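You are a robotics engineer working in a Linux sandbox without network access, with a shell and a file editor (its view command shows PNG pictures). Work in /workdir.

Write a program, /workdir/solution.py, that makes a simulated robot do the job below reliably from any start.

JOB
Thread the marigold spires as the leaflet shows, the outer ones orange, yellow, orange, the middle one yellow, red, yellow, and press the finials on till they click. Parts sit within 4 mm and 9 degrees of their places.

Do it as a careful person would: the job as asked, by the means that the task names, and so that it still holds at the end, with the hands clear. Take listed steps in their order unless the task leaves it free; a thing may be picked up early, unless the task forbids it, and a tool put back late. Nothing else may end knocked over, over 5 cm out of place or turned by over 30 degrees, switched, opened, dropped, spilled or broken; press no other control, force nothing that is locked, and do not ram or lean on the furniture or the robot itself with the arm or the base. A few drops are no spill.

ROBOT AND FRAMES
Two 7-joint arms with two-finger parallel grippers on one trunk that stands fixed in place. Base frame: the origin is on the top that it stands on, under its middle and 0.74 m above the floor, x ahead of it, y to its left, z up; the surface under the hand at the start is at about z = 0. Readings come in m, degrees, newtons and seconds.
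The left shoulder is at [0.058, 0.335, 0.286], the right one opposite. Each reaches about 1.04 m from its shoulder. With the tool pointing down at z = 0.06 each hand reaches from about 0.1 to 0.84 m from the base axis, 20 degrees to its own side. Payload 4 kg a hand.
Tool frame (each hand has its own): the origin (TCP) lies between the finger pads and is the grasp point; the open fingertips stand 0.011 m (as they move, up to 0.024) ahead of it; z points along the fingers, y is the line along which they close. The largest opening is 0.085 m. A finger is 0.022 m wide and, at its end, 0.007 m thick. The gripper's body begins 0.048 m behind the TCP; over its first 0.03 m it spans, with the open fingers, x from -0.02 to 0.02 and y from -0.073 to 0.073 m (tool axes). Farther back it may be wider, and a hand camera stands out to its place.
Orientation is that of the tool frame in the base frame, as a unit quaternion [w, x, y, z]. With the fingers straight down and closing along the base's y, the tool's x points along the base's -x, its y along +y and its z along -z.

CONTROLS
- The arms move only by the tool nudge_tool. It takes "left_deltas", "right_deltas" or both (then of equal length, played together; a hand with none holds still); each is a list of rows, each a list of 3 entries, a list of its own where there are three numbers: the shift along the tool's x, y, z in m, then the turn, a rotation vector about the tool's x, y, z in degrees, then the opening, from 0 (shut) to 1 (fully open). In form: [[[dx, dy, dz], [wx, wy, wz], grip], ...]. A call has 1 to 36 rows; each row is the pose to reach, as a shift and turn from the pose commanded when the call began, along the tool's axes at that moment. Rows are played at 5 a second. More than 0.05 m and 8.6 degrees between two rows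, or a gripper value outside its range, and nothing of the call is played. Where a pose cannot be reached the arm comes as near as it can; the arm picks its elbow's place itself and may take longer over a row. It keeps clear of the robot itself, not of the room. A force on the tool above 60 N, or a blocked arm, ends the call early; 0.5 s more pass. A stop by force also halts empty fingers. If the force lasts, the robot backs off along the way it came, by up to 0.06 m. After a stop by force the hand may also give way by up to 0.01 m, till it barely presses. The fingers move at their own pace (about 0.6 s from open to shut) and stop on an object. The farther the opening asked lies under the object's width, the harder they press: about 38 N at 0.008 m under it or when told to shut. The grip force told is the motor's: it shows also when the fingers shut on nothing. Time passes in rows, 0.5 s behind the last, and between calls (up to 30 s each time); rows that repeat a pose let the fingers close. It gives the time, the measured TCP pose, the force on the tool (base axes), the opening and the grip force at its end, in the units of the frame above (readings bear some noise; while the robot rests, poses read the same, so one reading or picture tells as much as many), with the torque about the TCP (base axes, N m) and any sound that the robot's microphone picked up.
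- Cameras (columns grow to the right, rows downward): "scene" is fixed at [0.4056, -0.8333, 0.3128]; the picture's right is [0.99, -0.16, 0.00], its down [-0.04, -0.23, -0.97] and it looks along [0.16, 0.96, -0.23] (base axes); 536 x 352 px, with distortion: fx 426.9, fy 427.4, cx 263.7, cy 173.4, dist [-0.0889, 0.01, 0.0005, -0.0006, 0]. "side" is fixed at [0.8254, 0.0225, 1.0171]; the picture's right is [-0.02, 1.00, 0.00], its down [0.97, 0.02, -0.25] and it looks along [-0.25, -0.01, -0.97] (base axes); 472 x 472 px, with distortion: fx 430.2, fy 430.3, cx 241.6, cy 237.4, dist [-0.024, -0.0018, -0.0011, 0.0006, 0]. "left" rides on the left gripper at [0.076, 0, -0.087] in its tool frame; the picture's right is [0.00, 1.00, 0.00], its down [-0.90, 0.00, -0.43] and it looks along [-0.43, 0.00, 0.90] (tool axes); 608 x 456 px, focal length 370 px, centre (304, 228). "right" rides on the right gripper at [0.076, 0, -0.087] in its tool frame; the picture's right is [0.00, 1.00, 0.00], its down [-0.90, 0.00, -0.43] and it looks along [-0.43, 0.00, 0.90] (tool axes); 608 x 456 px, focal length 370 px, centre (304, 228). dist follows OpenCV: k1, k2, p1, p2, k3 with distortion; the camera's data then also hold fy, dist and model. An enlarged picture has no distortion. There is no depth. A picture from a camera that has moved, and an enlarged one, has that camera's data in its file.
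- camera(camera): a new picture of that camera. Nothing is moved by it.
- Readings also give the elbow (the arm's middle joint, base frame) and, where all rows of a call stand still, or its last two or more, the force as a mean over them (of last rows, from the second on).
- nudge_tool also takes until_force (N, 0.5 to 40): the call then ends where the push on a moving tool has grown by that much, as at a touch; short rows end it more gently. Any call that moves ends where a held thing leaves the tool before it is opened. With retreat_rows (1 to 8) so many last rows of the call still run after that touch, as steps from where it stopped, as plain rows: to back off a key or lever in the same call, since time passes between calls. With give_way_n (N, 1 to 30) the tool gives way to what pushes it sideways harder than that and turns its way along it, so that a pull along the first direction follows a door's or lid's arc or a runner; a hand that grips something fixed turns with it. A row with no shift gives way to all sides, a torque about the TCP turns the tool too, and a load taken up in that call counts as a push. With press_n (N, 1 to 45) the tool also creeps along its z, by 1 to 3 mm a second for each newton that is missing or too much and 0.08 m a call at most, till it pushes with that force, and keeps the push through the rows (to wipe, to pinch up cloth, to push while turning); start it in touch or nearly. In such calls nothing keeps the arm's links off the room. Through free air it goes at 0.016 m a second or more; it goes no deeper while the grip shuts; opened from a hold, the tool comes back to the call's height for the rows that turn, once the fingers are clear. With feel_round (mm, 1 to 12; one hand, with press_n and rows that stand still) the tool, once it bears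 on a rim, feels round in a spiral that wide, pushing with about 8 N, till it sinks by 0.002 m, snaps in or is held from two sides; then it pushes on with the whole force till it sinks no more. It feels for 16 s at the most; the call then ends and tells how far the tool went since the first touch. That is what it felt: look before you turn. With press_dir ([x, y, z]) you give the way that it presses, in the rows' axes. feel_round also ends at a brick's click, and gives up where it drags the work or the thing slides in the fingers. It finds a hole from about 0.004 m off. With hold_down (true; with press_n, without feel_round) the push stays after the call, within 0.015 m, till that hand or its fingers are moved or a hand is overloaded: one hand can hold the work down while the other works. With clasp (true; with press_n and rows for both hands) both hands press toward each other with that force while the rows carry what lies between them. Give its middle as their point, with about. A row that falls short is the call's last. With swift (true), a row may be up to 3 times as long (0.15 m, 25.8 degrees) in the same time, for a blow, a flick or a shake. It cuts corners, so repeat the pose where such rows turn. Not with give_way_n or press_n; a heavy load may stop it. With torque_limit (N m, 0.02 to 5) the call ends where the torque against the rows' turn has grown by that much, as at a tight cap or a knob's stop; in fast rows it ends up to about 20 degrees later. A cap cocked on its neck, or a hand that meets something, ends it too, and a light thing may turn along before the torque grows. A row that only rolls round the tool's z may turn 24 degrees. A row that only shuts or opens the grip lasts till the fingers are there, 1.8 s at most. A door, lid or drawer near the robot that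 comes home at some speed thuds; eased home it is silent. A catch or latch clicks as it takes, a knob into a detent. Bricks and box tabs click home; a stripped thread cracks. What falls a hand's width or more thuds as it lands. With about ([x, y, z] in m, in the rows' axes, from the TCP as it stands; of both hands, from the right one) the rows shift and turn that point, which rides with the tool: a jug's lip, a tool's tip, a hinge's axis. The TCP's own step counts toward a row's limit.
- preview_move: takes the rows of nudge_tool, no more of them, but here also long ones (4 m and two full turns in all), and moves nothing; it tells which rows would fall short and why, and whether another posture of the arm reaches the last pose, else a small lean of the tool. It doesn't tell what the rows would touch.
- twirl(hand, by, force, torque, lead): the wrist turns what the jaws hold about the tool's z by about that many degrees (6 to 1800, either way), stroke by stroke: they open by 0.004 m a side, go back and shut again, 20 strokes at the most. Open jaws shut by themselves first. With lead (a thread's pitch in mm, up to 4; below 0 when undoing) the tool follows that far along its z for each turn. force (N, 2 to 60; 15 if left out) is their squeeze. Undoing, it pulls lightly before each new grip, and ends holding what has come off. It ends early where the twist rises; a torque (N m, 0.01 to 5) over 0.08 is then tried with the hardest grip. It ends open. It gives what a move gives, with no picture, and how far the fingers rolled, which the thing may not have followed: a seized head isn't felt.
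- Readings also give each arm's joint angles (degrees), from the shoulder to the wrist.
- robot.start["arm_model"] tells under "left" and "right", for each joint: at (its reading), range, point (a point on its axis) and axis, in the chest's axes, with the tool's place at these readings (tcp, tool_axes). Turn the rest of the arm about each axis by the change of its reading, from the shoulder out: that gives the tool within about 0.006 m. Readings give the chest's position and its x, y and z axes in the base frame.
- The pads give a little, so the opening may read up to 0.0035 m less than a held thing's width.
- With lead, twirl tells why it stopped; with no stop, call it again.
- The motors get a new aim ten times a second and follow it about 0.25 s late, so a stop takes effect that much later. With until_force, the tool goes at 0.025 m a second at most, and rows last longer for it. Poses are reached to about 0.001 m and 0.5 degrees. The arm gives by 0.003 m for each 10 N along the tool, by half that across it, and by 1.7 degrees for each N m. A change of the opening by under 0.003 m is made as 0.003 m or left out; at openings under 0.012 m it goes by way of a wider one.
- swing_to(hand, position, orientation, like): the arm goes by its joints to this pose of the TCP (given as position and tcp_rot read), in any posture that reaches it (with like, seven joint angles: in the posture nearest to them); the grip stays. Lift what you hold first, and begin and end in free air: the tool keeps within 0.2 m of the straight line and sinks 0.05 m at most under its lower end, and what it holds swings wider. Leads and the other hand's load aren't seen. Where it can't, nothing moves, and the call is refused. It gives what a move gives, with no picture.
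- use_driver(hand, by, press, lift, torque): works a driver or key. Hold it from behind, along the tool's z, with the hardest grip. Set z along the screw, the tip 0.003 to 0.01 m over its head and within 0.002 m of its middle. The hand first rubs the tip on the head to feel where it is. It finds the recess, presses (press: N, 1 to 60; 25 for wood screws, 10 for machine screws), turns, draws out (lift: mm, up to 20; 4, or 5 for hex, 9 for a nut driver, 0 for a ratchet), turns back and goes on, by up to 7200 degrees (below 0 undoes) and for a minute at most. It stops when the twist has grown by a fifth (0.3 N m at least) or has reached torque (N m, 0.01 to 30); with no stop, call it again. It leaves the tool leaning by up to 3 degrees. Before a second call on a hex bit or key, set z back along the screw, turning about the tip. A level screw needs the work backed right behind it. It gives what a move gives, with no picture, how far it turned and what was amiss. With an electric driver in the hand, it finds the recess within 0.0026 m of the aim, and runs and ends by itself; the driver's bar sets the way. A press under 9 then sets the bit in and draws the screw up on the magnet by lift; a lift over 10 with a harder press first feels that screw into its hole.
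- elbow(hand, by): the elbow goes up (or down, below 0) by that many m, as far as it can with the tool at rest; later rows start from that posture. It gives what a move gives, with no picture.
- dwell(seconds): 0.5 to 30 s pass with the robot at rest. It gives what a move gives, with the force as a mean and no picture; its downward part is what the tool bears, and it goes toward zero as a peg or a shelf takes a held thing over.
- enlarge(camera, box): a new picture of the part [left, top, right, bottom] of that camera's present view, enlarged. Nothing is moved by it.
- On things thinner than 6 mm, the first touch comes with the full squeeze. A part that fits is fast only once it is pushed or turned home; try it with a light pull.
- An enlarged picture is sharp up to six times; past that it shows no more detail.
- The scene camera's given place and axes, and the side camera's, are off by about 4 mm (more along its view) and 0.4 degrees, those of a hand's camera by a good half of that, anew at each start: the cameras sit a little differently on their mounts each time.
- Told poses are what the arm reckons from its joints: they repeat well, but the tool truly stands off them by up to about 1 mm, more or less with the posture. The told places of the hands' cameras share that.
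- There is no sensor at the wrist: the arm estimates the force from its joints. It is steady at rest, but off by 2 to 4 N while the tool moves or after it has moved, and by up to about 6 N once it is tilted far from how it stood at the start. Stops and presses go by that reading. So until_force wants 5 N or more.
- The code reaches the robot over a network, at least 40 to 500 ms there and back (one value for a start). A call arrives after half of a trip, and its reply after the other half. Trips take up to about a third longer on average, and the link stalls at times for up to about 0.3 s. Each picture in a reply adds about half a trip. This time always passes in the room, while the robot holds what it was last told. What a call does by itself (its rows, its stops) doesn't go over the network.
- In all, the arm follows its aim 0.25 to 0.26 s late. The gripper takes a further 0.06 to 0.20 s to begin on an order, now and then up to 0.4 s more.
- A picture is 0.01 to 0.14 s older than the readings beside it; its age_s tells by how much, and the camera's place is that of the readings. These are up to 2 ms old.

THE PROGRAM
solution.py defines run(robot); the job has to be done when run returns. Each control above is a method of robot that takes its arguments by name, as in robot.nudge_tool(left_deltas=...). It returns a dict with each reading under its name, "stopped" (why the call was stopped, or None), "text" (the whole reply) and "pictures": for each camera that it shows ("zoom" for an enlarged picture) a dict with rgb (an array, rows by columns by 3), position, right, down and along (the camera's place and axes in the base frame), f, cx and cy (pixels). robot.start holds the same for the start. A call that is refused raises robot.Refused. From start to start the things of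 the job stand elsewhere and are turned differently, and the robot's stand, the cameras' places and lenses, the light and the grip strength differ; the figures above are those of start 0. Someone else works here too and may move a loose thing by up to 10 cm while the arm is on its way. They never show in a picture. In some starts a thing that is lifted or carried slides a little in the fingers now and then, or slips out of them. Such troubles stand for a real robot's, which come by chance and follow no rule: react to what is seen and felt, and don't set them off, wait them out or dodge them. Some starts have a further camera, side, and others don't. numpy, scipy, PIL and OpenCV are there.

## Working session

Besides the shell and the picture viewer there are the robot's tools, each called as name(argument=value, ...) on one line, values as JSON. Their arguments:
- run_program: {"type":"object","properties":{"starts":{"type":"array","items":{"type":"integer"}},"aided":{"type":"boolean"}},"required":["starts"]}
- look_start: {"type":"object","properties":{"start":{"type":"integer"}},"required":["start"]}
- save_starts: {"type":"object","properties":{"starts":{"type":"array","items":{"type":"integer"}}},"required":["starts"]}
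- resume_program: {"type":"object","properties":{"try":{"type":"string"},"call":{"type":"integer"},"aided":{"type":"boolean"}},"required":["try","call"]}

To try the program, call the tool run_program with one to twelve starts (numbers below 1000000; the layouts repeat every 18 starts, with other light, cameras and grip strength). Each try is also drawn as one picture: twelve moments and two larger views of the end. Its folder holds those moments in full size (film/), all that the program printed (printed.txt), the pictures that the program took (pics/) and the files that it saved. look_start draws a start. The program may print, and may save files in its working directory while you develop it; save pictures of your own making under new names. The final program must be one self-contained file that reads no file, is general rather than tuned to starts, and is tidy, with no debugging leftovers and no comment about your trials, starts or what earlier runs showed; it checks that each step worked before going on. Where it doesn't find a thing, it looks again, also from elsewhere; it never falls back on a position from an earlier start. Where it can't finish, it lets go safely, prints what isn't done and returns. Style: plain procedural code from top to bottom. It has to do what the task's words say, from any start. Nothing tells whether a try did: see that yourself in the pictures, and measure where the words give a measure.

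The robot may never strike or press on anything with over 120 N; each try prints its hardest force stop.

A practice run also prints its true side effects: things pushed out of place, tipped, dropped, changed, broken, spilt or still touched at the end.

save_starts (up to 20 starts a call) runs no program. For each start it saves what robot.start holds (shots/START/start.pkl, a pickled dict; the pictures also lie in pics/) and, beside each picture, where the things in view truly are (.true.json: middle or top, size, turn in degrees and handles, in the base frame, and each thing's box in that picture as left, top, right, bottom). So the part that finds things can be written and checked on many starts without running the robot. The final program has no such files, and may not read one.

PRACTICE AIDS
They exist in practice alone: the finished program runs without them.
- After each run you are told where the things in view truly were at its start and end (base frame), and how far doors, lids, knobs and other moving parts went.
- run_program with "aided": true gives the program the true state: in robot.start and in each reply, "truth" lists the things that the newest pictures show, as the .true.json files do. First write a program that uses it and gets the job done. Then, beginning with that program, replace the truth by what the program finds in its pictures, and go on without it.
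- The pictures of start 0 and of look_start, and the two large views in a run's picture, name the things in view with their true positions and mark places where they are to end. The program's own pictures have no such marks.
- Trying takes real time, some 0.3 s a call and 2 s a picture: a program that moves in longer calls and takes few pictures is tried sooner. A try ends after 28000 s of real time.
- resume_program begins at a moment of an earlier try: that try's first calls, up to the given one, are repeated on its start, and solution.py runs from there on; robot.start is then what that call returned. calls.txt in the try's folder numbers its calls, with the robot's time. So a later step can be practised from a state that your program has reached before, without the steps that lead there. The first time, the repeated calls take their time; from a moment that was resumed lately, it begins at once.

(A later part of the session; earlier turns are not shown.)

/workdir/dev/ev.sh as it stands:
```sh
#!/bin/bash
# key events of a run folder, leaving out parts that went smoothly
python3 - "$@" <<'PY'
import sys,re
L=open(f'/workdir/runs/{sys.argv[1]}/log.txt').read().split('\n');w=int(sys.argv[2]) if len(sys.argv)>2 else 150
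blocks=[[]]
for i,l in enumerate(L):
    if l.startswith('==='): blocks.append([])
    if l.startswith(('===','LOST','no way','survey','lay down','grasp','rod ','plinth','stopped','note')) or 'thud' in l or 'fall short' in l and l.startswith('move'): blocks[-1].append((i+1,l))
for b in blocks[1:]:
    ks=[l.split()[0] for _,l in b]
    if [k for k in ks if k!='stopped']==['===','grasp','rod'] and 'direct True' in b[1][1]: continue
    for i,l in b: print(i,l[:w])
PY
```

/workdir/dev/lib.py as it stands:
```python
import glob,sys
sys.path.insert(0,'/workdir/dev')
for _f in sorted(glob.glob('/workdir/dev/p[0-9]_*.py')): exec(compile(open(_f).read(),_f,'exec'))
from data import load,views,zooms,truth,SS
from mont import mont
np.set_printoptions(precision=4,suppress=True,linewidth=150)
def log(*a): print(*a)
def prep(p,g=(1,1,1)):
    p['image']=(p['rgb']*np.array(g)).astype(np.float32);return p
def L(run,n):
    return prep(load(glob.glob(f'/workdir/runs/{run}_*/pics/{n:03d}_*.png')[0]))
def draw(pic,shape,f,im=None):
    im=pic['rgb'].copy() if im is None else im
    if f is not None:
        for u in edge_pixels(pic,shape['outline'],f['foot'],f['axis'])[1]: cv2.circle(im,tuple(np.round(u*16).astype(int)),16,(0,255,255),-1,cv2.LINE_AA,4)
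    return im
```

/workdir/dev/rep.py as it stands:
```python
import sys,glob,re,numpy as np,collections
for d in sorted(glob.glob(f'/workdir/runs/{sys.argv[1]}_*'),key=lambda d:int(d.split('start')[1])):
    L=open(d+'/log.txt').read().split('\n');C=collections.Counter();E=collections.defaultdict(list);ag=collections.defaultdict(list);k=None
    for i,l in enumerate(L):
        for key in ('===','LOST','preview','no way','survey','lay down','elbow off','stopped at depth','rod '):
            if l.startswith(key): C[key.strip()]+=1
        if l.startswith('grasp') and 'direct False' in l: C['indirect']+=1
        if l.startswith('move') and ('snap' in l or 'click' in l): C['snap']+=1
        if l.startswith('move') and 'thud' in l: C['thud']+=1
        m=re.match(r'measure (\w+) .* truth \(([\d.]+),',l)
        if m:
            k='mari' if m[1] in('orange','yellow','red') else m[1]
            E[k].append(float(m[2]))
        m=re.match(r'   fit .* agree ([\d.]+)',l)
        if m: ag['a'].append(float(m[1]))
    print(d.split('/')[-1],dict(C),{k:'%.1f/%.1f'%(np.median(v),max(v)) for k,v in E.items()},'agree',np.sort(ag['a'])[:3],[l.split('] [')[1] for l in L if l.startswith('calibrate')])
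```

```bash
cd /workdir; sed -i "s/'lay down'/'layings','REFUSED','swing risk','preview'/" dev/ev.sh; sed -i "s/'lay down','elbow off'/'layings','REFUSED','swing risk'/" dev/rep.py; for s in 14 23 24 26; do echo "--- $s"; dev/ev.sh 016_start$s 170; done; grep -h -i -E "leant|thud|lean" runs/016_*/log.txt runs/016_*/printed.txt | cut -c1-260 | head
```

```text
--- 14
155 ===  leaf rod [0.5137, 0.2285, 0.15] from [0.9475, 0.1525, 0.008]
165 grasp left slant -48 direct False cost 23.5695 z [0.6436, -0.3716, -0.6691] x [0.5795, -0.3346, 0.7431]
173 layings [(-1.5, [0.754, 0.319, 0.016], [0.0, -0.0, 1.0]), (-1.2, [0.754, 0.239, 0.016], [0.0, -0.0, 1.0]), (-1.1, [0.754, 0.239, 0.016], [0.0, 0.0, 1.0])]
572 ===  orange rod [0.5119, 0.2285, 0.15] from [0.275, 0.295, 0.008]
583 grasp right slant -12 direct True cost 2.2413 z [0.1649, -0.1266, -0.9781] x [0.776, -0.5955, 0.2079]
601 rod [0.5127, 0.2327, 0.15] moved [0.8249, 4.1562, 0.0] miss [0.4771, 1.2854]
609 stopped at depth 1.7387
621 rod [0.5157, 0.2329, 0.15] moved [3.0034, 0.2606, 0.0] miss [0.2872, 1.1496]
629 stopped at depth -2.7234
641 rod [0.5139, 0.2289, 0.15] moved [-1.8256, -4.0292, 0.0] miss [5.1661, 5.3116]
703 ===  finial rod [0.5452, 0.1482, 0.15] from [0.7473, 0.3969, 0.0088]
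714 grasp left slant -96 direct False cost 18.8235 z [0.1545, 0.057, -0.9863] x [0.9253, 0.3416, 0.1647]
721 layings [(0.3, [0.335, 0.125, 0.021], [-0.5, -0.86, 0.05]), (1.1, [0.335, 0.125, 0.021], [-0.86, -0.5, 0.05]), (1.3, [0.335, 0.125, 0.021], [0.0, -1.0, 0.05])]
775 ===  finial rod [0.5139, 0.2289, 0.15] from [0.94, 0.35, 0.008]
785 grasp left slant 36 direct False cost 26.3483 z [0.6081, 0.442, -0.6594] x [0.4238, 0.5217, 0.7404]
792 layings [(20.6, [0.346, 0.205, 0.029], [0.0, 0.0, 1.0]), (20.6, [0.346, 0.205, 0.029], [0.0, -0.0, 1.0]), (20.6, [0.346, 0.205, 0.029], [0.0, 0.0, 1.0])]
--- 23
394 ===  yellow rod [0.4577, 0.085, 0.15] from [0.845, 0.2275, 0.008]
405 grasp left slant 24 direct True cost 4.5764 z [0.3522, 0.2034, -0.9135] x [-0.7912, -0.4568, -0.4067]
427 plinth 1.00 [0.507, 0.0147, 0.0] 122
431 survey [('yellow', [0.777, 0.272], 0.95), ('yellow', [0.845, 0.23], 0.93), ('orange', [0.757, 0.095], 0.89), ('orange', [0.8, 0.162], 0.89), ('finial', [0.367, -0.295], 0
561 ===  orange rod [0.4577, 0.0848, 0.15] from [0.8, 0.1625, 0.008]
588 plinth 0.90 [0.507, 0.0147, 0.0] 122
592 survey [('orange', [0.835, 0.202], 0.89), ('finial', [0.367, -0.298], 0.76), ('finial', [0.35, -0.205], 0.77), ('finial', [0.4, -0.135], 0.73), ('finial', [0.552, -0.023]
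593 ===  orange rod [0.462, 0.0868, 0.15] from [0.835, 0.2025, 0.008]
603 grasp left slant 24 direct True cost 3.2462 z [0.3522, 0.2034, -0.9135] x [-0.7912, -0.4568, -0.4067]
625 plinth 0.94 [0.507, 0.0147, 0.0] 122
629 survey [('orange', [0.835, 0.205], 0.88), ('finial', [0.367, -0.295], 0.73), ('finial', [0.35, -0.205], 0.75), ('finial', [0.4, -0.133], 0.72)]
630 ===  orange rod [0.462, 0.0868, 0.15] from [0.835, 0.205, 0.008]
641 grasp left slant 24 direct True cost 3.6824 z [0.2476, -0.3227, -0.9135] x [-0.5561, 0.7248, -0.4067]
660 rod [0.4582, 0.0909, 0.15] moved [-3.748, 4.1459, 0.0] miss [4.1632, 0.2909]
678 stopped at depth 0.1532
690 rod [0.4577, 0.0846, 0.15] moved [-0.5021, -6.3455, 0.0] miss [0.1219, 0.1467]
691 layings [(-2.6, [0.618, 0.178, 0.024], [0.0, -0.0, 1.0]), (-2.6, [0.618, 0.178, 0.024], [0.0, -0.0, 1.0]), (-2.6, [0.618, 0.178, 0.024], [0.0, 0.0, 1.0])]
716 plinth 0.91 [0.507, 0.0147, 0.0] 122
720 survey [('orange', [0.62, 0.18], 0.91), ('finial', [0.367, -0.295], 0.76), ('finial', [0.347, -0.203], 0.76), ('finial', [0.4, -0.133], 0.73), ('finial', [0.55, -0.02], 0
809 ===  finial rod [0.507, 0.0147, 0.15] from [0.3675, -0.295, 0.008]
824 grasp right slant 48 direct True cost 6.7148 z [-0.5727, 0.2601, -0.7774] x [-0.6069, 0.503, 0.6154]
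833 swing right [0.4158, -0.0329, 0.3] err [4.4, -149.7, -86.8] dq [40, -6, 3, -5, 27, 2, -48] off [-29, 1, -3, 5, -19, -5, 32] dt=1.9 ['heard: thud', 'stopped (right hand): 
837 LOST
858 plinth 0.87 [0.507, 0.0147, 0.0] 122
862 survey [('finial', [0.455, -0.243], 0.73), ('finial', [0.4, -0.135], 0.72), ('finial', [0.552, -0.023], 0.65)]
863 ===  finial rod [0.507, 0.0147, 0.15] from [0.455, -0.2425, 0.008]
871 grasp right slant -96 direct False cost 18.3448 z [0.1395, -0.0133, -0.9901] x [0.9857, -0.0939, 0.1401]
878 layings [(-0.1, [0.347, -0.091, 0.021], [-0.5, 0.86, 0.05]), (0.4, [0.408, -0.209, 0.021], [0.5, -0.86, 0.05]), (0.5, [0.347, -0.091, 0.021], [-0.86, 0.5, 0.05])]
--- 24
142 ===  leaf rod [0.546, 0.1383, 0.15] from [0.1925, -0.1725, 0.008]
155 no way left [0.1823, -0.1653, 0.0773]
161 grasp left slant 12 direct True cost 2.3117 z [0.049, -0.1682, -0.9845] x [0.9032, -0.4133, 0.1156]
179 rod [0.5462, 0.1392, 0.15] moved [0.1376, 0.9958, 0.0] miss [0.1868, 0.076]
521 ===  orange rod [0.5455, 0.1397, 0.15] from [0.805, 0.1725, 0.008]
547 plinth 0.70 [0.4959, 0.0676, 0.0] 56
551 survey [('orange', [0.752, 0.215], 0.9), ('finial', [0.537, -0.238], 0.65), ('finial', [0.25, -0.14], 0.78), ('finial', [0.342, -0.138], 0.77), ('finial', [0.492, 0.035],
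688 ===  finial rod [0.5459, 0.1394, 0.15] from [0.5375, -0.2375, 0.008]
701 grasp left slant 48 direct True cost 5.22 z [0.5556, 0.2414, -0.7956] x [0.7297, 0.3171, 0.6058]
719 rod [0.5504, 0.1524, 0.15] moved [4.5323, 12.9595, 0.0] miss [10.1282, 2.8694]
720 layings [(-1.7, [0.463, -0.194, 0.021], [-0.86, -0.5, 0.05]), (-1.6, [0.463, -0.194, 0.021], [-1.0, 0.0, 0.05]), (-1.1, [0.463, -0.194, 0.021], [0.5, 0.86, 0.05])]
748 plinth 0.94 [0.4993, 0.0683, 0.0] 56
752 survey [('finial', [0.465, -0.193], 0.76), ('finial', [0.502, 0.132], 0.53)]
--- 26
554 ===  finial rod [0.4887, -0.0763, 0.15] from [0.6425, -0.4025, 0.008]
567 grasp right slant 48 direct True cost 2.4821 z [0.0031, 0.6278, -0.7783] x [0.0039, 0.7783, 0.6278]
584 rod [0.4889, -0.081, 0.15] moved [0.1417, -4.7915, 0.0] miss [2.5958, 3.6732]
591 stopped at depth 0.0401
602 rod [0.4882, -0.0753, 0.15] moved [-0.6959, 5.7169, 0.0] miss [2.8309, 2.8529]
670 ===  finial rod [0.5099, 0.0924, 0.15] from [0.705, -0.135, 0.008]
681 grasp right slant 60 direct True cost 3.3178 z [0.4455, -0.1331, -0.8854] x [0.8483, -0.2535, 0.4649]
689 REFUSED right [0.5106, 0.1225, 0.26] [69.0, 58.0, 0.0, 49.0, 57.0, 94.0, 68.0] it found no way there; nothing moved
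699 rod [0.5062, 0.0948, 0.15] moved [-3.6804, 2.4112, 0.0] miss [1.8288, 0.4173]
swing right [0.4158, -0.0329, 0.3] err [4.4, -149.7, -86.8] dq [40, -6, 3, -5, 27, 2, -48] off [-29, 1, -3, 5, -19, -5, 32] dt=1.9 ['heard: thud', 'stopped (right hand): the held thing left the tool; the commanded pose is now the measured one'] t=955
```

run_program(starts=[27,28,29,30,31,33,34], aided=true)

```text
start 27: the program ran to its end; ended at 1342 s after 994 calls; force stops 0; side effects: none; picture: runs/017_start27/film.png
truly, at the start (base frame, m): teak plinth middle [0.479, 0.074, 0.075], turned -96.0 degrees; leaf ring middle [0.262, -0.212, 0.016], turned 135.0 degrees; leaf ring middle [0.304, -0.141, 0.016], turned 160.0 degrees; leaf ring middle [0.423, -0.122, 0.016], turned -63.0 degrees; orange silk marigold middle [0.741, 0.094, 0.024], turned 130.0 degrees; yellow silk marigold middle [0.864, 0.196, 0.024], turned 170.0 degrees; orange silk marigold middle [0.802, 0.145, 0.024], turned -150.0 degrees; yellow silk marigold middle [0.813, 0.258, 0.024], turned -110.0 degrees; red silk marigold middle [0.779, 0.349, 0.024], turned -36.0 degrees; yellow silk marigold middle [0.639, 0.218, 0.024], turned -30.0 degrees; orange silk marigold middle [0.69, 0.156, 0.024], turned 10.0 degrees; yellow silk marigold middle [0.7, 0.269, 0.024], turned 50.0 degrees; orange silk marigold middle [0.751, 0.207, 0.024], turned 90.0 degrees; brass finial middle [0.196, -0.199, 0.019], turned 102.0 degrees; brass finial middle [0.376, -0.237, 0.019], turned -158.0 degrees; brass finial middle [0.359, -0.175, 0.019], turned -68.0 degrees
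truly, at the end (base frame, m): teak plinth middle [0.479, 0.074, 0.075], turned -96.0 degrees; leaf ring middle [0.478, 0.073, 0.036], turned 140.0 degrees; leaf ring middle [0.486, 0.158, 0.036], turned 178.0 degrees; leaf ring middle [0.469, -0.011, 0.036], turned -53.0 degrees; orange silk marigold middle [0.487, 0.158, 0.124], turned 140.0 degrees; yellow silk marigold middle [0.479, 0.074, 0.124], turned -164.0 degrees; orange silk marigold middle [0.47, -0.01, 0.124], turned -179.0 degrees; yellow silk marigold middle [0.488, 0.158, 0.092], turned -140.0 degrees; red silk marigold middle [0.478, 0.075, 0.092], turned -47.0 degrees; yellow silk marigold middle [0.478, 0.074, 0.06], turned -58.0 degrees; orange silk marigold middle [0.486, 0.158, 0.06], turned 2.0 degrees; yellow silk marigold middle [0.471, -0.012, 0.092], turned -136.0 degrees; orange silk marigold middle [0.47, -0.011, 0.06], turned 104.0 degrees; brass finial middle [0.152, -0.213, 0.01], turned 23.0 degrees; brass finial middle [0.47, -0.011, 0.162], turned -171.0 degrees; brass finial middle [0.479, 0.074, 0.162], turned 63.0 degrees
Stopped: no part (finial) could be got onto its rod
Not done on rod 3: finial
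end t=1342 surveys 16 troubles 15

start 28: the program ran to its end; ended at 1032 s after 717 calls; force stops 0; side effects: none; picture: runs/017_start28/film.png
truly, at the start (base frame, m): teak plinth middle [0.553, 0.01, 0.075], turned -141.0 degrees; leaf ring middle [0.283, -0.259, 0.016], turned -170.0 degrees; leaf ring middle [0.221, -0.142, 0.014], turned 37.0 degrees; leaf ring middle [0.489, -0.224, 0.016], turned 130.0 degrees; orange silk marigold middle [0.733, 0.095, 0.024], turned 130.0 degrees; yellow silk marigold middle [0.854, 0.199, 0.024], turned 170.0 degrees; orange silk marigold middle [0.793, 0.147, 0.024], turned -150.0 degrees; yellow silk marigold middle [0.802, 0.259, 0.024], turned -110.0 degrees; red silk marigold middle [0.75, 0.32, 0.024], turned -70.0 degrees; yellow silk marigold middle [0.611, 0.204, 0.024], turned 145.0 degrees; orange silk marigold middle [0.681, 0.156, 0.024], turned 10.0 degrees; yellow silk marigold middle [0.69, 0.268, 0.024], turned 50.0 degrees; orange silk marigold middle [0.742, 0.207, 0.024], turned 90.0 degrees; brass finial middle [0.414, -0.363, 0.01], turned 145.0 degrees; brass finial middle [0.402, -0.192, 0.019], turned -63.0 degrees; brass finial middle [0.424, -0.148, 0.018], turned 172.0 degrees
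truly, at the end (base frame, m): teak plinth middle [0.553, 0.01, 0.075], turned -141.0 degrees; leaf ring middle [0.554, 0.01, 0.036], turned -166.0 degrees; leaf ring middle [0.62, 0.063, 0.036], turned -162.0 degrees; leaf ring middle [0.487, -0.044, 0.036], turned 117.0 degrees; orange silk marigold middle [0.487, -0.044, 0.124], turned 124.0 degrees; yellow silk marigold middle [0.552, 0.01, 0.124], turned 7.0 degrees; orange silk marigold middle [0.618, 0.063, 0.124], turned 178.0 degrees; yellow silk marigold middle [0.619, 0.062, 0.092], turned -143.0 degrees; red silk marigold middle [0.553, 0.01, 0.092], turned -63.0 degrees; yellow silk marigold middle [0.553, 0.009, 0.06], turned 164.0 degrees; orange silk marigold middle [0.619, 0.063, 0.06], turned 9.0 degrees; yellow silk marigold middle [0.486, -0.043, 0.092], turned 55.0 degrees; orange silk marigold middle [0.488, -0.044, 0.06], turned 89.0 degrees; brass finial middle [0.619, 0.063, 0.162], turned 33.0 degrees; brass finial middle [0.487, -0.044, 0.162], turned -159.0 degrees; brass finial middle [0.553, 0.01, 0.162], turned 146.0 degrees
end t=1032 surveys 4 troubles 1

start 29: the program ran to its end; ended at 1150 s after 801 calls; force stops 0; side effects: none; picture: runs/017_start29/film.png
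truly, at the start (base frame, m): teak plinth middle [0.535, 0.005, 0.075], turned 100.0 degrees; leaf ring middle [0.265, -0.123, 0.016], turned 47.0 degrees; leaf ring middle [0.418, -0.29, 0.016], turned 84.0 degrees; leaf ring middle [0.342, -0.031, 0.015], turned 1.0 degrees; orange silk marigold middle [0.703, 0.113, 0.024], turned 123.0 degrees; yellow silk marigold middle [0.837, 0.175, 0.024], turned -63.0 degrees; orange silk marigold middle [0.769, 0.157, 0.024], turned -157.0 degrees; yellow silk marigold middle [0.792, 0.268, 0.024], turned -117.0 degrees; red silk marigold middle [0.752, 0.354, 0.024], turned 31.0 degrees; yellow silk marigold middle [0.614, 0.247, 0.024], turned -37.0 degrees; orange silk marigold middle [0.658, 0.18, 0.024], turned 3.0 degrees; yellow silk marigold middle [0.681, 0.291, 0.024], turned 43.0 degrees; orange silk marigold middle [0.725, 0.224, 0.024], turned 83.0 degrees; brass finial middle [0.362, -0.242, 0.018], turned -166.0 degrees; brass finial middle [0.383, -0.202, 0.018], turned -123.0 degrees; brass finial middle [0.517, -0.252, 0.01], turned -49.0 degrees
truly, at the end (base frame, m): teak plinth middle [0.528, -0.003, 0.075], turned 105.0 degrees; leaf ring middle [0.529, -0.002, 0.036], turned 12.0 degrees; leaf ring middle [0.549, -0.085, 0.036], turned 88.0 degrees; leaf ring middle [0.505, 0.079, 0.036], turned -52.0 degrees; orange silk marigold middle [0.505, 0.079, 0.06], turned 128.0 degrees; yellow silk marigold middle [0.528, -0.002, 0.124], turned -124.0 degrees; orange silk marigold middle [0.506, 0.08, 0.124], turned -130.0 degrees; yellow silk marigold middle [0.529, -0.002, 0.06], turned 160.0 degrees; red silk marigold middle [0.529, -0.003, 0.092], turned -14.0 degrees; yellow silk marigold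 middle [0.55, -0.085, 0.092], turned -133.0 degrees; orange silk marigold middle [0.55, -0.085, 0.124], turned -42.0 degrees; yellow silk marigold middle [0.505, 0.08, 0.092], turned 41.0 degrees; orange silk marigold middle [0.55, -0.086, 0.06], turned 75.0 degrees; brass finial middle [0.506, 0.08, 0.162], turned -166.0 degrees; brass finial middle [0.528, -0.003, 0.162], turned 170.0 degrees; brass finial middle [0.55, -0.085, 0.162], turned -16.0 degrees
end t=1150 surveys 5 troubles 2

start 30: the program ran to its end; ended at 919 s after 559 calls; force stops 0; side effects: none; picture: runs/017_start30/film.png
truly, at the start (base frame, m): teak plinth middle [0.568, -0.024, 0.075], turned 109.0 degrees; leaf ring middle [0.324, -0.191, 0.016], turned -3.0 degrees; leaf ring middle [0.241, -0.139, 0.015], turned 49.0 degrees; leaf ring middle [0.353, -0.053, 0.016], turned -10.0 degrees; orange silk marigold middle [0.74, 0.106, 0.024], turned 132.0 degrees; yellow silk marigold middle [0.859, 0.213, 0.024], turned 172.0 degrees; orange silk marigold middle [0.8, 0.16, 0.024], turned -148.0 degrees; yellow silk marigold middle [0.806, 0.273, 0.024], turned -108.0 degrees; red silk marigold middle [0.741, 0.362, 0.024], turned 79.0 degrees; yellow silk marigold middle [0.633, 0.225, 0.024], turned -28.0 degrees; orange silk marigold middle [0.687, 0.166, 0.024], turned 12.0 degrees; yellow silk marigold middle [0.693, 0.278, 0.024], turned 52.0 degrees; orange silk marigold middle [0.746, 0.219, 0.024], turned 92.0 degrees; brass finial middle [0.277, -0.273, 0.018], turned -41.0 degrees; brass finial middle [0.431, -0.331, 0.011], turned -30.0 degrees; brass finial middle [0.438, -0.243, 0.018], turned 113.0 degrees
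truly, at the end (base frame, m): teak plinth middle [0.568, -0.024, 0.075], turned 109.0 degrees; leaf ring middle [0.596, -0.105, 0.036], turned 1.0 degrees; leaf ring middle [0.54, 0.055, 0.036], turned 8.0 degrees; leaf ring middle [0.568, -0.024, 0.036], turned -11.0 degrees; orange silk marigold middle [0.597, -0.105, 0.124], turned 139.0 degrees; yellow silk marigold middle [0.541, 0.056, 0.092], turned 145.0 degrees; orange silk marigold middle [0.54, 0.055, 0.124], turned 172.0 degrees; yellow silk marigold middle [0.567, -0.024, 0.124], turned -147.0 degrees; red silk marigold middle [0.567, -0.024, 0.092], turned 75.0 degrees; yellow silk marigold middle [0.595, -0.104, 0.092], turned -38.0 degrees; orange silk marigold middle [0.54, 0.055, 0.06], turned 11.0 degrees; yellow silk marigold middle [0.568, -0.025, 0.06], turned 58.0 degrees; orange silk marigold middle [0.596, -0.105, 0.06], turned 65.0 degrees; brass finial middle [0.596, -0.105, 0.162], turned -171.0 degrees; brass finial middle [0.54, 0.056, 0.162], turned -63.0 degrees; brass finial middle [0.568, -0.024, 0.162], turned -171.0 degrees
end t=918 surveys 1 troubles 0

start 31: the program ran to its end; ended at 783 s after 558 calls; force stops 0; side effects: none; picture: runs/017_start31/film.png
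truly, at the start (base frame, m): teak plinth middle [0.532, 0.1, 0.075], turned 95.0 degrees; leaf ring middle [0.252, -0.163, 0.016], turned -167.0 degrees; leaf ring middle [0.332, -0.268, 0.016], turned -132.0 degrees; leaf ring middle [0.314, 0.012, 0.016], turned -50.0 degrees; orange silk marigold middle [0.757, 0.17, 0.024], turned 135.0 degrees; yellow silk marigold middle [0.87, 0.283, 0.024], turned 175.0 degrees; orange silk marigold middle [0.813, 0.226, 0.024], turned -145.0 degrees; yellow silk marigold middle [0.813, 0.339, 0.024], turned -105.0 degrees; red silk marigold middle [0.767, 0.438, 0.024], turned 141.0 degrees; yellow silk marigold middle [0.643, 0.283, 0.024], turned -25.0 degrees; orange silk marigold middle [0.7, 0.226, 0.024], turned 15.0 degrees; yellow silk marigold middle [0.7, 0.339, 0.024], turned 55.0 degrees; orange silk marigold middle [0.757, 0.283, 0.024], turned 95.0 degrees; brass finial middle [0.383, -0.207, 0.019], turned 90.0 degrees; brass finial middle [0.41, -0.09, 0.018], turned -100.0 degrees; brass finial middle [0.497, -0.054, 0.01], turned -112.0 degrees
truly, at the end (base frame, m): teak plinth middle [0.532, 0.1, 0.075], turned 95.0 degrees; leaf ring middle [0.54, 0.015, 0.036], turned 176.0 degrees; leaf ring middle [0.524, 0.184, 0.036], turned -104.0 degrees; leaf ring middle [0.533, 0.1, 0.036], turned -60.0 degrees; orange silk marigold middle [0.54, 0.016, 0.124], turned 138.0 degrees; yellow silk marigold middle [0.524, 0.186, 0.092], turned -153.0 degrees; orange silk marigold middle [0.524, 0.185, 0.124], turned -127.0 degrees; yellow silk marigold middle [0.532, 0.101, 0.124], turned -81.0 degrees; red silk marigold middle [0.532, 0.1, 0.092], turned 145.0 degrees; yellow silk marigold middle [0.539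, 0.016, 0.092], turned -31.0 degrees; orange silk marigold middle [0.539, 0.016, 0.06], turned -5.0 degrees; yellow silk marigold middle [0.532, 0.1, 0.06], turned 34.0 degrees; orange silk marigold middle [0.523, 0.185, 0.06], turned 80.0 degrees; brass finial middle [0.54, 0.015, 0.162], turned 81.0 degrees; brass finial middle [0.532, 0.1, 0.162], turned 75.0 degrees; brass finial middle [0.524, 0.185, 0.162], turned -40.0 degrees
end t=783 surveys 1 troubles 0

start 33: the program ran to its end; ended at 795 s after 545 calls; force stops 0; side effects: none; picture: runs/017_start33/film.png
truly, at the start (base frame, m): teak plinth middle [0.514, 0.012, 0.075], turned -47.0 degrees; leaf ring middle [0.548, -0.354, 0.016], turned -5.0 degrees; leaf ring middle [0.51, -0.266, 0.016], turned -158.0 degrees; leaf ring middle [0.534, -0.187, 0.016], turned -133.0 degrees; orange silk marigold middle [0.649, 0.221, 0.024], turned -175.0 degrees; yellow silk marigold middle [0.635, 0.381, 0.024], turned -135.0 degrees; orange silk marigold middle [0.642, 0.301, 0.024], turned -95.0 degrees; yellow silk marigold middle [0.556, 0.374, 0.024], turned -55.0 degrees; red silk marigold middle [0.472, 0.394, 0.024], turned 176.0 degrees; yellow silk marigold middle [0.489, 0.208, 0.024], turned 25.0 degrees; orange silk marigold middle [0.569, 0.215, 0.024], turned 65.0 degrees; yellow silk marigold middle [0.483, 0.288, 0.024], turned 105.0 degrees; orange silk marigold middle [0.562, 0.295, 0.024], turned 145.0 degrees; brass finial middle [0.641, -0.378, 0.019], turned 90.0 degrees; brass finial middle [0.628, -0.298, 0.019], turned 67.0 degrees; brass finial middle [0.621, -0.176, 0.019], turned 102.0 degrees
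truly, at the end (base frame, m): teak plinth middle [0.514, 0.012, 0.075], turned -47.0 degrees; leaf ring middle [0.572, -0.048, 0.036], turned -9.0 degrees; leaf ring middle [0.514, 0.013, 0.036], turned -152.0 degrees; leaf ring middle [0.455, 0.075, 0.036], turned -140.0 degrees; orange silk marigold middle [0.573, -0.05, 0.124], turned -172.0 degrees; yellow silk marigold middle [0.573, -0.049, 0.092], turned -149.0 degrees; orange silk marigold middle [0.572, -0.049, 0.06], turned -101.0 degrees; yellow silk marigold middle [0.455, 0.075, 0.092], turned -47.0 degrees; red silk marigold middle [0.513, 0.012, 0.092], turned -180.0 degrees; yellow silk marigold middle [0.513, 0.013, 0.124], turned 26.0 degrees; orange silk marigold middle [0.454, 0.074, 0.06], turned 69.0 degrees; yellow silk marigold middle [0.513, 0.012, 0.06], turned 106.0 degrees; orange silk marigold middle [0.456, 0.075, 0.124], turned 150.0 degrees; brass finial middle [0.572, -0.049, 0.162], turned 171.0 degrees; brass finial middle [0.455, 0.074, 0.162], turned 153.0 degrees; brass finial middle [0.514, 0.012, 0.162], turned -177.0 degrees
end t=795 surveys 1 troubles 0

start 34: the program ran to its end; ended at 881 s after 669 calls; force stops 0; side effects: none; picture: runs/017_start34/film.png
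truly, at the start (base frame, m): teak plinth middle [0.456, 0.058, 0.075], turned 135.0 degrees; leaf ring middle [0.242, -0.12, 0.013], turned 84.0 degrees; leaf ring middle [0.344, -0.05, 0.016], turned 52.0 degrees; leaf ring middle [0.407, -0.124, 0.016], turned -122.0 degrees; orange silk marigold middle [0.704, 0.104, 0.024], turned 128.0 degrees; yellow silk marigold middle [0.85, 0.171, 0.024], turned -40.0 degrees; orange silk marigold middle [0.767, 0.153, 0.024], turned -152.0 degrees; yellow silk marigold middle [0.781, 0.265, 0.024], turned -112.0 degrees; red silk marigold middle [0.719, 0.356, 0.024], turned 13.0 degrees; yellow silk marigold middle [0.606, 0.229, 0.024], turned -32.0 degrees; orange silk marigold middle [0.655, 0.166, 0.024], turned 8.0 degrees; yellow silk marigold middle [0.669, 0.279, 0.024], turned 48.0 degrees; orange silk marigold middle [0.718, 0.216, 0.024], turned 88.0 degrees; brass finial middle [0.336, -0.262, 0.019], turned -102.0 degrees; brass finial middle [0.392, -0.269, 0.019], turned 147.0 degrees; brass finial middle [0.444, -0.245, 0.019], turned -95.0 degrees
truly, at the end (base frame, m): teak plinth middle [0.456, 0.058, 0.075], turned 135.0 degrees; leaf ring middle [0.395, 0.117, 0.036], turned 84.0 degrees; leaf ring middle [0.455, 0.058, 0.036], turned 52.0 degrees; leaf ring middle [0.515, -0.002, 0.036], turned -132.0 degrees; orange silk marigold middle [0.515, -0.002, 0.124], turned 117.0 degrees; yellow silk marigold middle [0.515, -0.002, 0.092], turned -66.0 degrees; orange silk marigold middle [0.394, 0.119, 0.124], turned -168.0 degrees; yellow silk marigold middle [0.456, 0.057, 0.124], turned -137.0 degrees; red silk marigold middle [0.455, 0.057, 0.092], turned -16.0 degrees; yellow silk marigold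 middle [0.455, 0.059, 0.06], turned -33.0 degrees; orange silk marigold middle [0.396, 0.118, 0.06], turned 10.0 degrees; yellow silk marigold middle [0.394, 0.117, 0.092], turned 58.0 degrees; orange silk marigold middle [0.516, -0.002, 0.06], turned 84.0 degrees; brass finial middle [0.395, 0.118, 0.162], turned -105.0 degrees; brass finial middle [0.516, -0.002, 0.162], turned -129.0 degrees; brass finial middle [0.456, 0.058, 0.162], turned -159.0 degrees
end t=880 surveys 5 troubles 4
```

```bash
cd /workdir
python3 dev/rep.py 017; for s in 27 28 29; do echo "--- $s"; dev/ev.sh 017_start$s 150 | head -70; done
```

```text
017_start27 {'survey': 16, '===': 29, 'rod': 14, 'stopped at depth': 1, 'no way': 32, 'snap': 2, 'preview': 10} {'leaf': '0.8/1.4', 'finial': '1.7/2.4', 'mari': '1.0/4.4'} agree [0.   0.26 0.3 ] ['1.0124, -0.372, 6.0607] miss 0.2979', '-1.3824, 0.8925, 1.8977] miss 0.2245']
017_start28 {'survey': 4, '===': 18, 'rod': 17, 'LOST': 1, 'layings': 1, 'snap': 3} {'leaf': '0.8/2.1', 'mari': '1.0/3.0', 'finial': '1.2/1.8'} agree [0.31 0.5  0.52] ['1.7034, -0.9127, 0.0431] miss 0.1771', '0.6663, 0.4666, 0.0383] miss 0.2717']
017_start29 {'survey': 5, '===': 20, 'rod': 17, 'stopped at depth': 3, 'layings': 2, 'indirect': 1, 'snap': 3, 'swing risk': 1} {'finial': '1.3/2.7', 'leaf': '1.7/2.2', 'mari': '1.9/10.9'} agree [0.07 0.36 0.43] ['-1.1639, 0.0762, 0.3821] miss 0.3609', '1.3213, -0.1247, 2.793] miss 0.3522']
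017_start30 {'survey': 1, '===': 16, 'rod': 15, 'stopped at depth': 1, 'snap': 3, 'indirect': 1, 'layings': 1} {'leaf': '1.2/1.9', 'mari': '1.6/3.9', 'finial': '1.3/2.2'} agree [0.6  0.64 0.65] ['-0.9688, -0.1474, 0.7151] miss 0.3972', '1.9907, -2.168, -1.0166] miss 0.417']
017_start31 {'survey': 1, '===': 16, 'rod': 15, 'snap': 3, 'REFUSED': 1, 'indirect': 1, 'layings': 1, 'no way': 1, 'swing risk': 1} {'leaf': '0.6/1.6', 'finial': '0.9/1.5', 'mari': '1.3/2.8'} agree [0.7  0.78 0.8 ] ['1.6669, 0.5489, 3.8592] miss 0.1632', '0.7659, 0.2585, 2.9812] miss 0.5246']
017_start33 {'survey': 1, '===': 15, 'rod': 15, 'stopped at depth': 4, 'snap': 3, 'no way': 1} {'leaf': '1.3/2.0', 'mari': '1.4/3.2', 'finial': '1.6/2.0'} agree [0.42 0.61 0.64] ['0.9911, -2.3857, -0.7648] miss 0.2677', '-0.4534, 1.0457, 1.3966] miss 0.1355']
017_start34 {'survey': 5, '===': 19, 'rod': 15, 'stopped at depth': 2, 'snap': 3, 'LOST': 1} {'leaf': '1.5/2.0', 'mari': '0.9/2.5', 'finial': '1.2/1.9'} agree [0.17 0.4  0.4 ] ['0.486, -0.1722, -0.6681] miss 0.0497', '-1.2408, -0.7731, 0.5178] miss 0.2229']
--- 27
151 ===  leaf rod [0.488, 0.1585, 0.15] from [0.305, -0.1425, 0.008]
181 plinth 0.93 [0.4811, 0.0711, 0.0] 84
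185 survey [('leaf', [0.305, -0.225], 0.94), ('yellow', [0.865, 0.195], 0.92), ('yellow', [0.7, 0.267], 0.92), ('yellow', [0.64, 0.217], 0.91), ('yellow',
270 ===  yellow rod [0.4811, 0.0711, 0.15] from [0.865, 0.195, 0.008]
282 grasp left slant -24 direct True cost 5.6074 z [0.4033, -0.0531, -0.9135] x [0.9057, -0.1192, 0.4067]
287 grasp left slant -24 direct True cost 6.9977 z [0.4091, 0.2101, -0.888] x [0.9065, 0.0175, 0.4218]
292 grasp left slant -24 direct True cost 4.7602 z [0.4033, -0.0531, -0.9135] x [0.9057, -0.1192, 0.4067]
310 plinth 0.93 [0.4838, 0.0733, 0.0] 84
314 survey [('yellow', [0.64, 0.217], 0.92), ('yellow', [0.865, 0.195], 0.92), ('yellow', [0.702, 0.267], 0.91), ('orange', [0.69, 0.155], 0.89), ('yellow
645 ===  finial rod [0.4703, -0.0115, 0.15] from [0.16, -0.2125, 0.008]
648 no way left [0.16, -0.2125, 0.149]
650 no way left [0.16, -0.2125, 0.149]
652 no way left [0.16, -0.2125, 0.149]
654 no way left [0.16, -0.2125, 0.149]
656 no way left [0.16, -0.2125, 0.149]
658 no way left [0.16, -0.2125, 0.149]
675 plinth 0.94 [0.4811, 0.0711, 0.0] 84
679 survey [('finial', [0.37, -0.238], 0.73), ('finial', [0.16, -0.21], 0.73), ('finial', [0.365, -0.178], 0.69), ('finial', [0.485, 0.11], 0.53)]
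778 ===  finial rod [0.49, 0.1557, 0.15] from [0.485, 0.11, 0.008]
801 plinth 0.77 [0.4811, 0.0711, 0.0] 84
805 survey [('finial', [0.157, -0.21], 0.72), ('finial', [0.485, 0.11], 0.61)]
806 ===  finial rod [0.49, 0.1557, 0.15] from [0.1575, -0.21, 0.008]
810 preview left [0.1575, -0.21, 0.149] left hand would fall short: row 10, 11 (row 10: the arm would meet the other arm; short by 0.028 m and 0.0 degrees
812 preview left [0.1575, -0.21, 0.149] left hand would fall short: row 10, 11 (row 10: the arm would meet the other arm; short by 0.01 m and 0.0 degrees;
814 no way left [0.1575, -0.21, 0.149]
816 no way left [0.1575, -0.21, 0.149]
818 no way left [0.1575, -0.21, 0.149]
820 no way left [0.1575, -0.21, 0.149]
837 plinth 0.91 [0.4811, 0.0711, 0.0] 84
841 survey [('finial', [0.16, -0.213], 0.77)]
842 ===  finial rod [0.49, 0.1557, 0.15] from [0.16, -0.2125, 0.008]
845 preview left [0.16, -0.2125, 0.149] left hand would fall short: row 10 (row 10: the arm would meet the other arm; short by 0.01 m and 0.0 degrees; no 
847 preview left [0.16, -0.2125, 0.149] left hand would fall short: row 10, 11 (row 10: the arm would meet the other arm; short by 0.01 m and 0.0 degrees;
849 no way left [0.16, -0.2125, 0.149]
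851 no way left [0.16, -0.2125, 0.149]
853 no way left [0.16, -0.2125, 0.149]
855 no way left [0.16, -0.2125, 0.149]
872 plinth 0.96 [0.4811, 0.0711, 0.0] 84
876 survey [('finial', [0.16, -0.213], 0.76), ('finial', [0.485, 0.11], 0.57)]
877 ===  finial rod [0.49, 0.1557, 0.15] from [0.485, 0.11, 0.008]
899 plinth 0.76 [0.4811, 0.0711, 0.0] 84
903 survey [('finial', [0.157, -0.208], 0.76), ('finial', [0.485, 0.107], 0.61)]
904 ===  finial rod [0.49, 0.1557, 0.15] from [0.485, 0.1075, 0.008]
926 plinth 0.91 [0.4811, 0.0711, 0.0] 84
930 survey [('finial', [0.157, -0.21], 0.76)]
931 ===  finial rod [0.49, 0.1557, 0.15] from [0.1575, -0.21, 0.008]
934 preview left [0.1575, -0.21, 0.149] left hand would fall short: row 10, 11 (row 10: the arm would meet the other arm; short by 0.01 m and 0.0 degrees;
936 preview left [0.1575, -0.21, 0.149] left hand would fall short: row 10, 11 (row 10: the arm would meet the other arm; short by 0.028 m and 0.0 degrees
938 no way left [0.1575, -0.21, 0.149]
940 no way left [0.1575, -0.21, 0.149]
942 no way left [0.1575, -0.21, 0.149]
944 no way left [0.1575, -0.21, 0.149]
961 plinth 0.96 [0.4811, 0.0711, 0.0] 84
965 survey [('finial', [0.16, -0.21], 0.76)]
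966 ===  finial rod [0.49, 0.1557, 0.15] from [0.16, -0.21, 0.008]
969 preview left [0.16, -0.21, 0.149] left hand would fall short: row 9, 10, 11 (row 9: the arm would meet the other arm; short by 0.008 m and 0.0 degrees
971 preview left [0.16, -0.21, 0.149] left hand would fall short: row 9, 10, 11 (row 9: the arm would meet the other arm; short by 0.008 m and 0.0 degrees
973 no way left [0.16, -0.21, 0.149]
975 no way left [0.16, -0.21, 0.149]
977 no way left [0.16, -0.21, 0.149]
979 no way left [0.16, -0.21, 0.149]
996 plinth 0.75 [0.4811, 0.0711, 0.0] 84
1000 survey [('finial', [0.157, -0.21], 0.75), ('finial', [0.485, 0.107], 0.68)]
1001 ===  finial rod [0.49, 0.1557, 0.15] from [0.485, 0.1075, 0.008]
1023 plinth 0.90 [0.4811, 0.0711, 0.0] 84
1027 survey [('finial', [0.16, -0.213], 0.73), ('finial', [0.49, 0.102], 0.52)]
1028 ===  finial rod [0.49, 0.1557, 0.15] from [0.49, 0.1025, 0.008]
1050 plinth 0.96 [0.4811, 0.0711, 0.0] 84
1054 survey [('finial', [0.16, -0.21], 0.76), ('finial', [0.482, 0.107], 0.5)]
1055 ===  finial rod [0.49, 0.1557, 0.15] from [0.16, -0.21, 0.008]
--- 28
143 ===  leaf rod [0.6186, 0.0654, 0.15] from [0.2275, -0.14, 0.008]
155 grasp left slant 0 direct True cost 0.8548 z [0.2177, -0.2082, -0.9535] x [0.6891, -0.6591, 0.3012]
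164 swing left [0.3159, -0.0166, 0.331] err [-121.3, 63.6, 1.2] dq [-27, 36, 1, -39, -6, 10, 20] off [12, -19, -2, 21, 3, -5, -10] dt=1.8 ['heard: thud', 
168 LOST
185 plinth 0.90 [0.5542, 0.0112, 0.0] 40
189 survey [('yellow', [0.612, 0.205], 0.95), ('yellow', [0.69, 0.27], 0.94), ('yellow', [0.802, 0.262], 0.93), ('yellow', [0.855, 0.2], 0.93), ('orange',
190 ===  leaf rod [0.6193, 0.0659, 0.15] from [0.1875, 0.0475, 0.008]
201 grasp left slant 0 direct True cost 1.7549 z [0.0, 0.0, -1.0] x [0.1305, -0.9914, 0.0]
221 rod [0.6187, 0.0627, 0.15] moved [-0.639, -3.155, 0.0] miss [0.2774, 0.2102]
252 rod [0.6186, 0.0629, 0.15] moved [-0.1071, 0.1617, 0.0] miss [0.0879, 0.0562]
393 ===  yellow rod [0.4859, -0.0436, 0.15] from [0.69, 0.27, 0.008]
404 grasp left slant 0 direct True cost 0.064 z [0.0, 0.0, -1.0] x [0.9914, -0.1305, 0.0]
426 plinth 1.10 [0.5558, 0.0093, 0.0] 40
430 survey [('yellow', [0.71, 0.18], 0.96), ('yellow', [0.802, 0.26], 0.94), ('yellow', [0.855, 0.197], 0.93), ('orange', [0.732, 0.095], 0.9), ('orange',
596 ===  yellow rod [0.5526, 0.0097, 0.15] from [0.855, 0.1975, 0.008]
609 grasp left slant 24 direct True cost 4.1965 z [0.3758, 0.1557, -0.9135] x [-0.844, -0.3496, -0.4067]
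628 rod [0.5598, 0.0087, 0.15] moved [7.1951, -1.0671, 0.0] miss [4.597, 4.3459]
629 layings [(-2.6, [0.284, -0.151, 0.024], [-0.0, 0.0, 1.0]), (-2.6, [0.284, -0.151, 0.024], [-0.0, 0.0, 1.0]), (-2.6, [0.284, -0.151, 0.024], [0.0, 0.0,
655 plinth 1.03 [0.555, 0.0128, 0.0] 38
659 survey [('yellow', [0.285, -0.15], 0.94), ('orange', [0.792, 0.147], 0.88), ('finial', [0.42, -0.358], 0.73), ('finial', [0.4, -0.193], 0.78), ('finia
--- 29
225 ===  yellow rod [0.5336, 0.0039, 0.15] from [0.615, 0.245, 0.008]
251 plinth 0.97 [0.5359, 0.0051, 0.0] 100
255 survey [('yellow', [0.835, 0.172], 0.94), ('yellow', [0.687, 0.222], 0.93), ('yellow', [0.792, 0.267], 0.93), ('yellow', [0.682, 0.29], 0.93), ('orang
256 ===  yellow rod [0.5359, 0.0051, 0.15] from [0.835, 0.1725, 0.008]
267 grasp left slant 24 direct True cost 3.294 z [0.3522, 0.2034, -0.9135] x [-0.7912, -0.4568, -0.4067]
291 plinth 0.88 [0.5359, 0.0051, 0.0] 100
295 survey [('yellow', [0.792, 0.267], 0.95), ('yellow', [0.69, 0.225], 0.93), ('orange', [0.702, 0.112], 0.93), ('yellow', [0.682, 0.29], 0.93), ('yellow
632 ===  finial rod [0.5492, -0.0797, 0.15] from [0.5175, -0.2525, 0.008]
644 grasp right slant 60 direct True cost 3.6802 z [0.2589, 0.349, -0.9007] x [0.5366, 0.7234, 0.4345]
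674 rod [0.5551, -0.0587, 0.15] moved [5.8475, 20.9372, 0.0] miss [4.8245, 6.827]
675 layings [(1.0, [0.475, -0.189, 0.021], [0.0, -1.0, 0.05]), (1.0, [0.475, -0.189, 0.021], [0.5, -0.86, 0.05]), (1.0, [0.475, -0.189, 0.021], [-0.5, 0.8
699 plinth 0.87 [0.5336, 0.0035, 0.0] 98
703 survey [('finial', [0.36, -0.243], 0.69), ('finial', [0.385, -0.205], 0.7), ('finial', [0.475, -0.188], 0.75)]
704 ===  finial rod [0.5454, -0.0807, 0.15] from [0.475, -0.1875, 0.008]
716 grasp right slant 60 direct True cost 3.2883 z [-0.007, 0.4421, -0.897] x [-0.0141, 0.8968, 0.4421]
732 rod [0.5412, -0.0713, 0.15] moved [-4.2135, 9.4455, 0.0] miss [2.302, 4.6197]
772 plinth 0.81 [0.5283, -0.0036, 0.0] 106
776 survey [('finial', [0.36, -0.243], 0.69), ('finial', [0.385, -0.205], 0.7), ('finial', [0.457, -0.1], 0.75)]
777 ===  finial rod [0.5518, -0.0853, 0.15] from [0.4575, -0.1, 0.008]
797 grasp left slant -156 direct False cost 29.023 z [0.6122, 0.2475, -0.751] x [0.6962, 0.2815, 0.6603]
804 layings [(9.1, [0.309, -0.126, 0.026], [-0.81, -0.47, -0.34]), (9.8, [0.309, -0.126, 0.026], [-0.94, 0.0, -0.34]), (9.9, [0.369, -0.073, 0.026], [0.47
913 ===  finial rod [0.5049, 0.0781, 0.15] from [0.3527, -0.2228, 0.0174]
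916 swing risk 1
931 grasp right slant 60 direct True cost 7.6711 z [-0.1952, 0.4012, -0.895] x [-0.3916, 0.8048, 0.4461]
948 rod [0.5045, 0.0785, 0.15] moved [-0.3698, 0.3576, 0.0] miss [0.1654, 1.1964]
```

```bash
cd /workdir; cat dev/picat.py; cat dev/mont.py; cat dev/t11.py | head -70; grep -h "^rod" runs/016_*/log.txt runs/017_*/log.txt | python3 -c "
import sys,re,numpy as np
M=[]
for l in sys.stdin:
    v=[float(x) for x in re.findall(r'-?[\d.]+(?:e-?\d+)?',l)]
    M.append((np.hypot(v[3],v[4]),max(v[6:8])))
M=np.array(M);print(len(M));print('moved',np.percentile(M[:,0],[50,75,90,95]),'miss',np.percentile(M[:,1],[50,75,90,95]))
print((M[:,1]>1.5).sum(),(M[:,1]>2.5).sum())
"
```

```text
# zoom picture belonging to the 'fit' log line number(s): fits map 1:1 onto enlarge calls except colour-only checks
import sys,glob,re
def zoom_at(run,lines):
    L=open(f'/workdir/runs/{run}/log.txt').read().split('\n');Z=sorted(glob.glob(f'/workdir/runs/{run}/pics/*_zoom.png'),key=lambda f:int(f.split('/')[-1].split('_')[0]));k=-1;M={}
    for i,l in enumerate(L):
        if l.startswith('   fit') or l.startswith('   colour') and not L[i-1].startswith('measure'): k+=1
        M[i+1]=k
    return [Z[M[n]] for n in lines]
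if __name__=='__main__': print(' '.join(zoom_at(sys.argv[1],map(int,sys.argv[2:]))))
import sys
from PIL import Image, ImageDraw
def mont(files,out,cols,w=None,labels=None):
    ims=[Image.open(f).convert('RGB') if isinstance(f,str) else Image.fromarray(f) for f in files]
    if w: ims=[im.resize((w,int(im.height*w/im.width)),Image.LANCZOS) for im in ims]
    W=max(i.width for i in ims);H=max(i.height for i in ims)
    rows=(len(ims)+cols-1)//cols
    M=Image.new('RGB',(W*cols,H*rows))
    d=ImageDraw.Draw(M)
    for k,im in enumerate(ims):
        M.paste(im,((k%cols)*W,(k//cols)*H))
        lab=labels[k] if labels else (files[k][-28:] if isinstance(files[k],str) else str(k))
        d.text(((k%cols)*W+3,(k//cols)*H+3),lab,fill=(0,255,255))
    M.save(out)
if __name__=='__main__':
    mont(sys.argv[4:],sys.argv[1],int(sys.argv[2]),int(sys.argv[3]) or None)
from lib import *
import lib,re
lib.log=lambda *a:None
from picat import zoom_at
def solve(S):
    rows=[]
    for pic,d in S:
        lv=unit(np.cross(d,UP));A=np.column_stack([pic['right'],pic['down'],pic['along']])
        rows+=[[*n[:2],*(-n@A),n@(pic['position']-ROD_TIP*UP)] for n in(lv,np.cross(d,lv))]
    sy=np.vstack([rows,.05*np.eye(6)[2:5]]);a=np.linalg.lstsq(sy[:,:5],sy[:,5],rcond=None)[0]
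    return '%5.2f %s'%(np.abs(np.array(rows)@[*a,-1]).max()*1e3,(a[2:]*1e3).round(1))
for d in sorted(glob.glob('/workdir/runs/01[2345]_*')):
    run,s=d.split('/')[-1].split('_start');Lg=open(d+'/log.txt').read().split('\n');k=0
    for i,l in enumerate(Lg):
        if l.startswith('calibrate') and not Lg[i-1].startswith('calibrate'):
            k+=1
            if k>3: break
            h=l.split()[1];n=int(l.split()[2])//2;tip=np.array([*eval(re.findall(r'\[.*?\]',l)[0]),.15])+[.003,-.002,0]
            lines=[j+1 for j in range(i) if Lg[j].startswith('   fit')][-n:]
            G=colour_gains(views(s,h,run)[:7]);P=[prep(load(f),G) for f in zoom_at(f'{run}_start{s}',lines)];out=[]
            for bare in (.03,.012,.007):
                F=[fit_shape(p,dict(ROD,outline=np.maximum(ROD['outline'],[0,-bare])),[(tip,UP)],.015,.5) for p in P]
                out.append('%d %s'%(sum(f is not None for f in F),solve([(p,unit(f['foot']-p['position'])) for p,f in zip(P,F) if f])))
            print(run,'%2s'%s,'%5s'%h,' | '.join('%-28s'%o for o in out),flush=True)
189
moved [1.00526186 2.27885674 4.40599829 5.09374182] miss [0.3784  0.7832  2.93374 5.5841 ]
35 22
```

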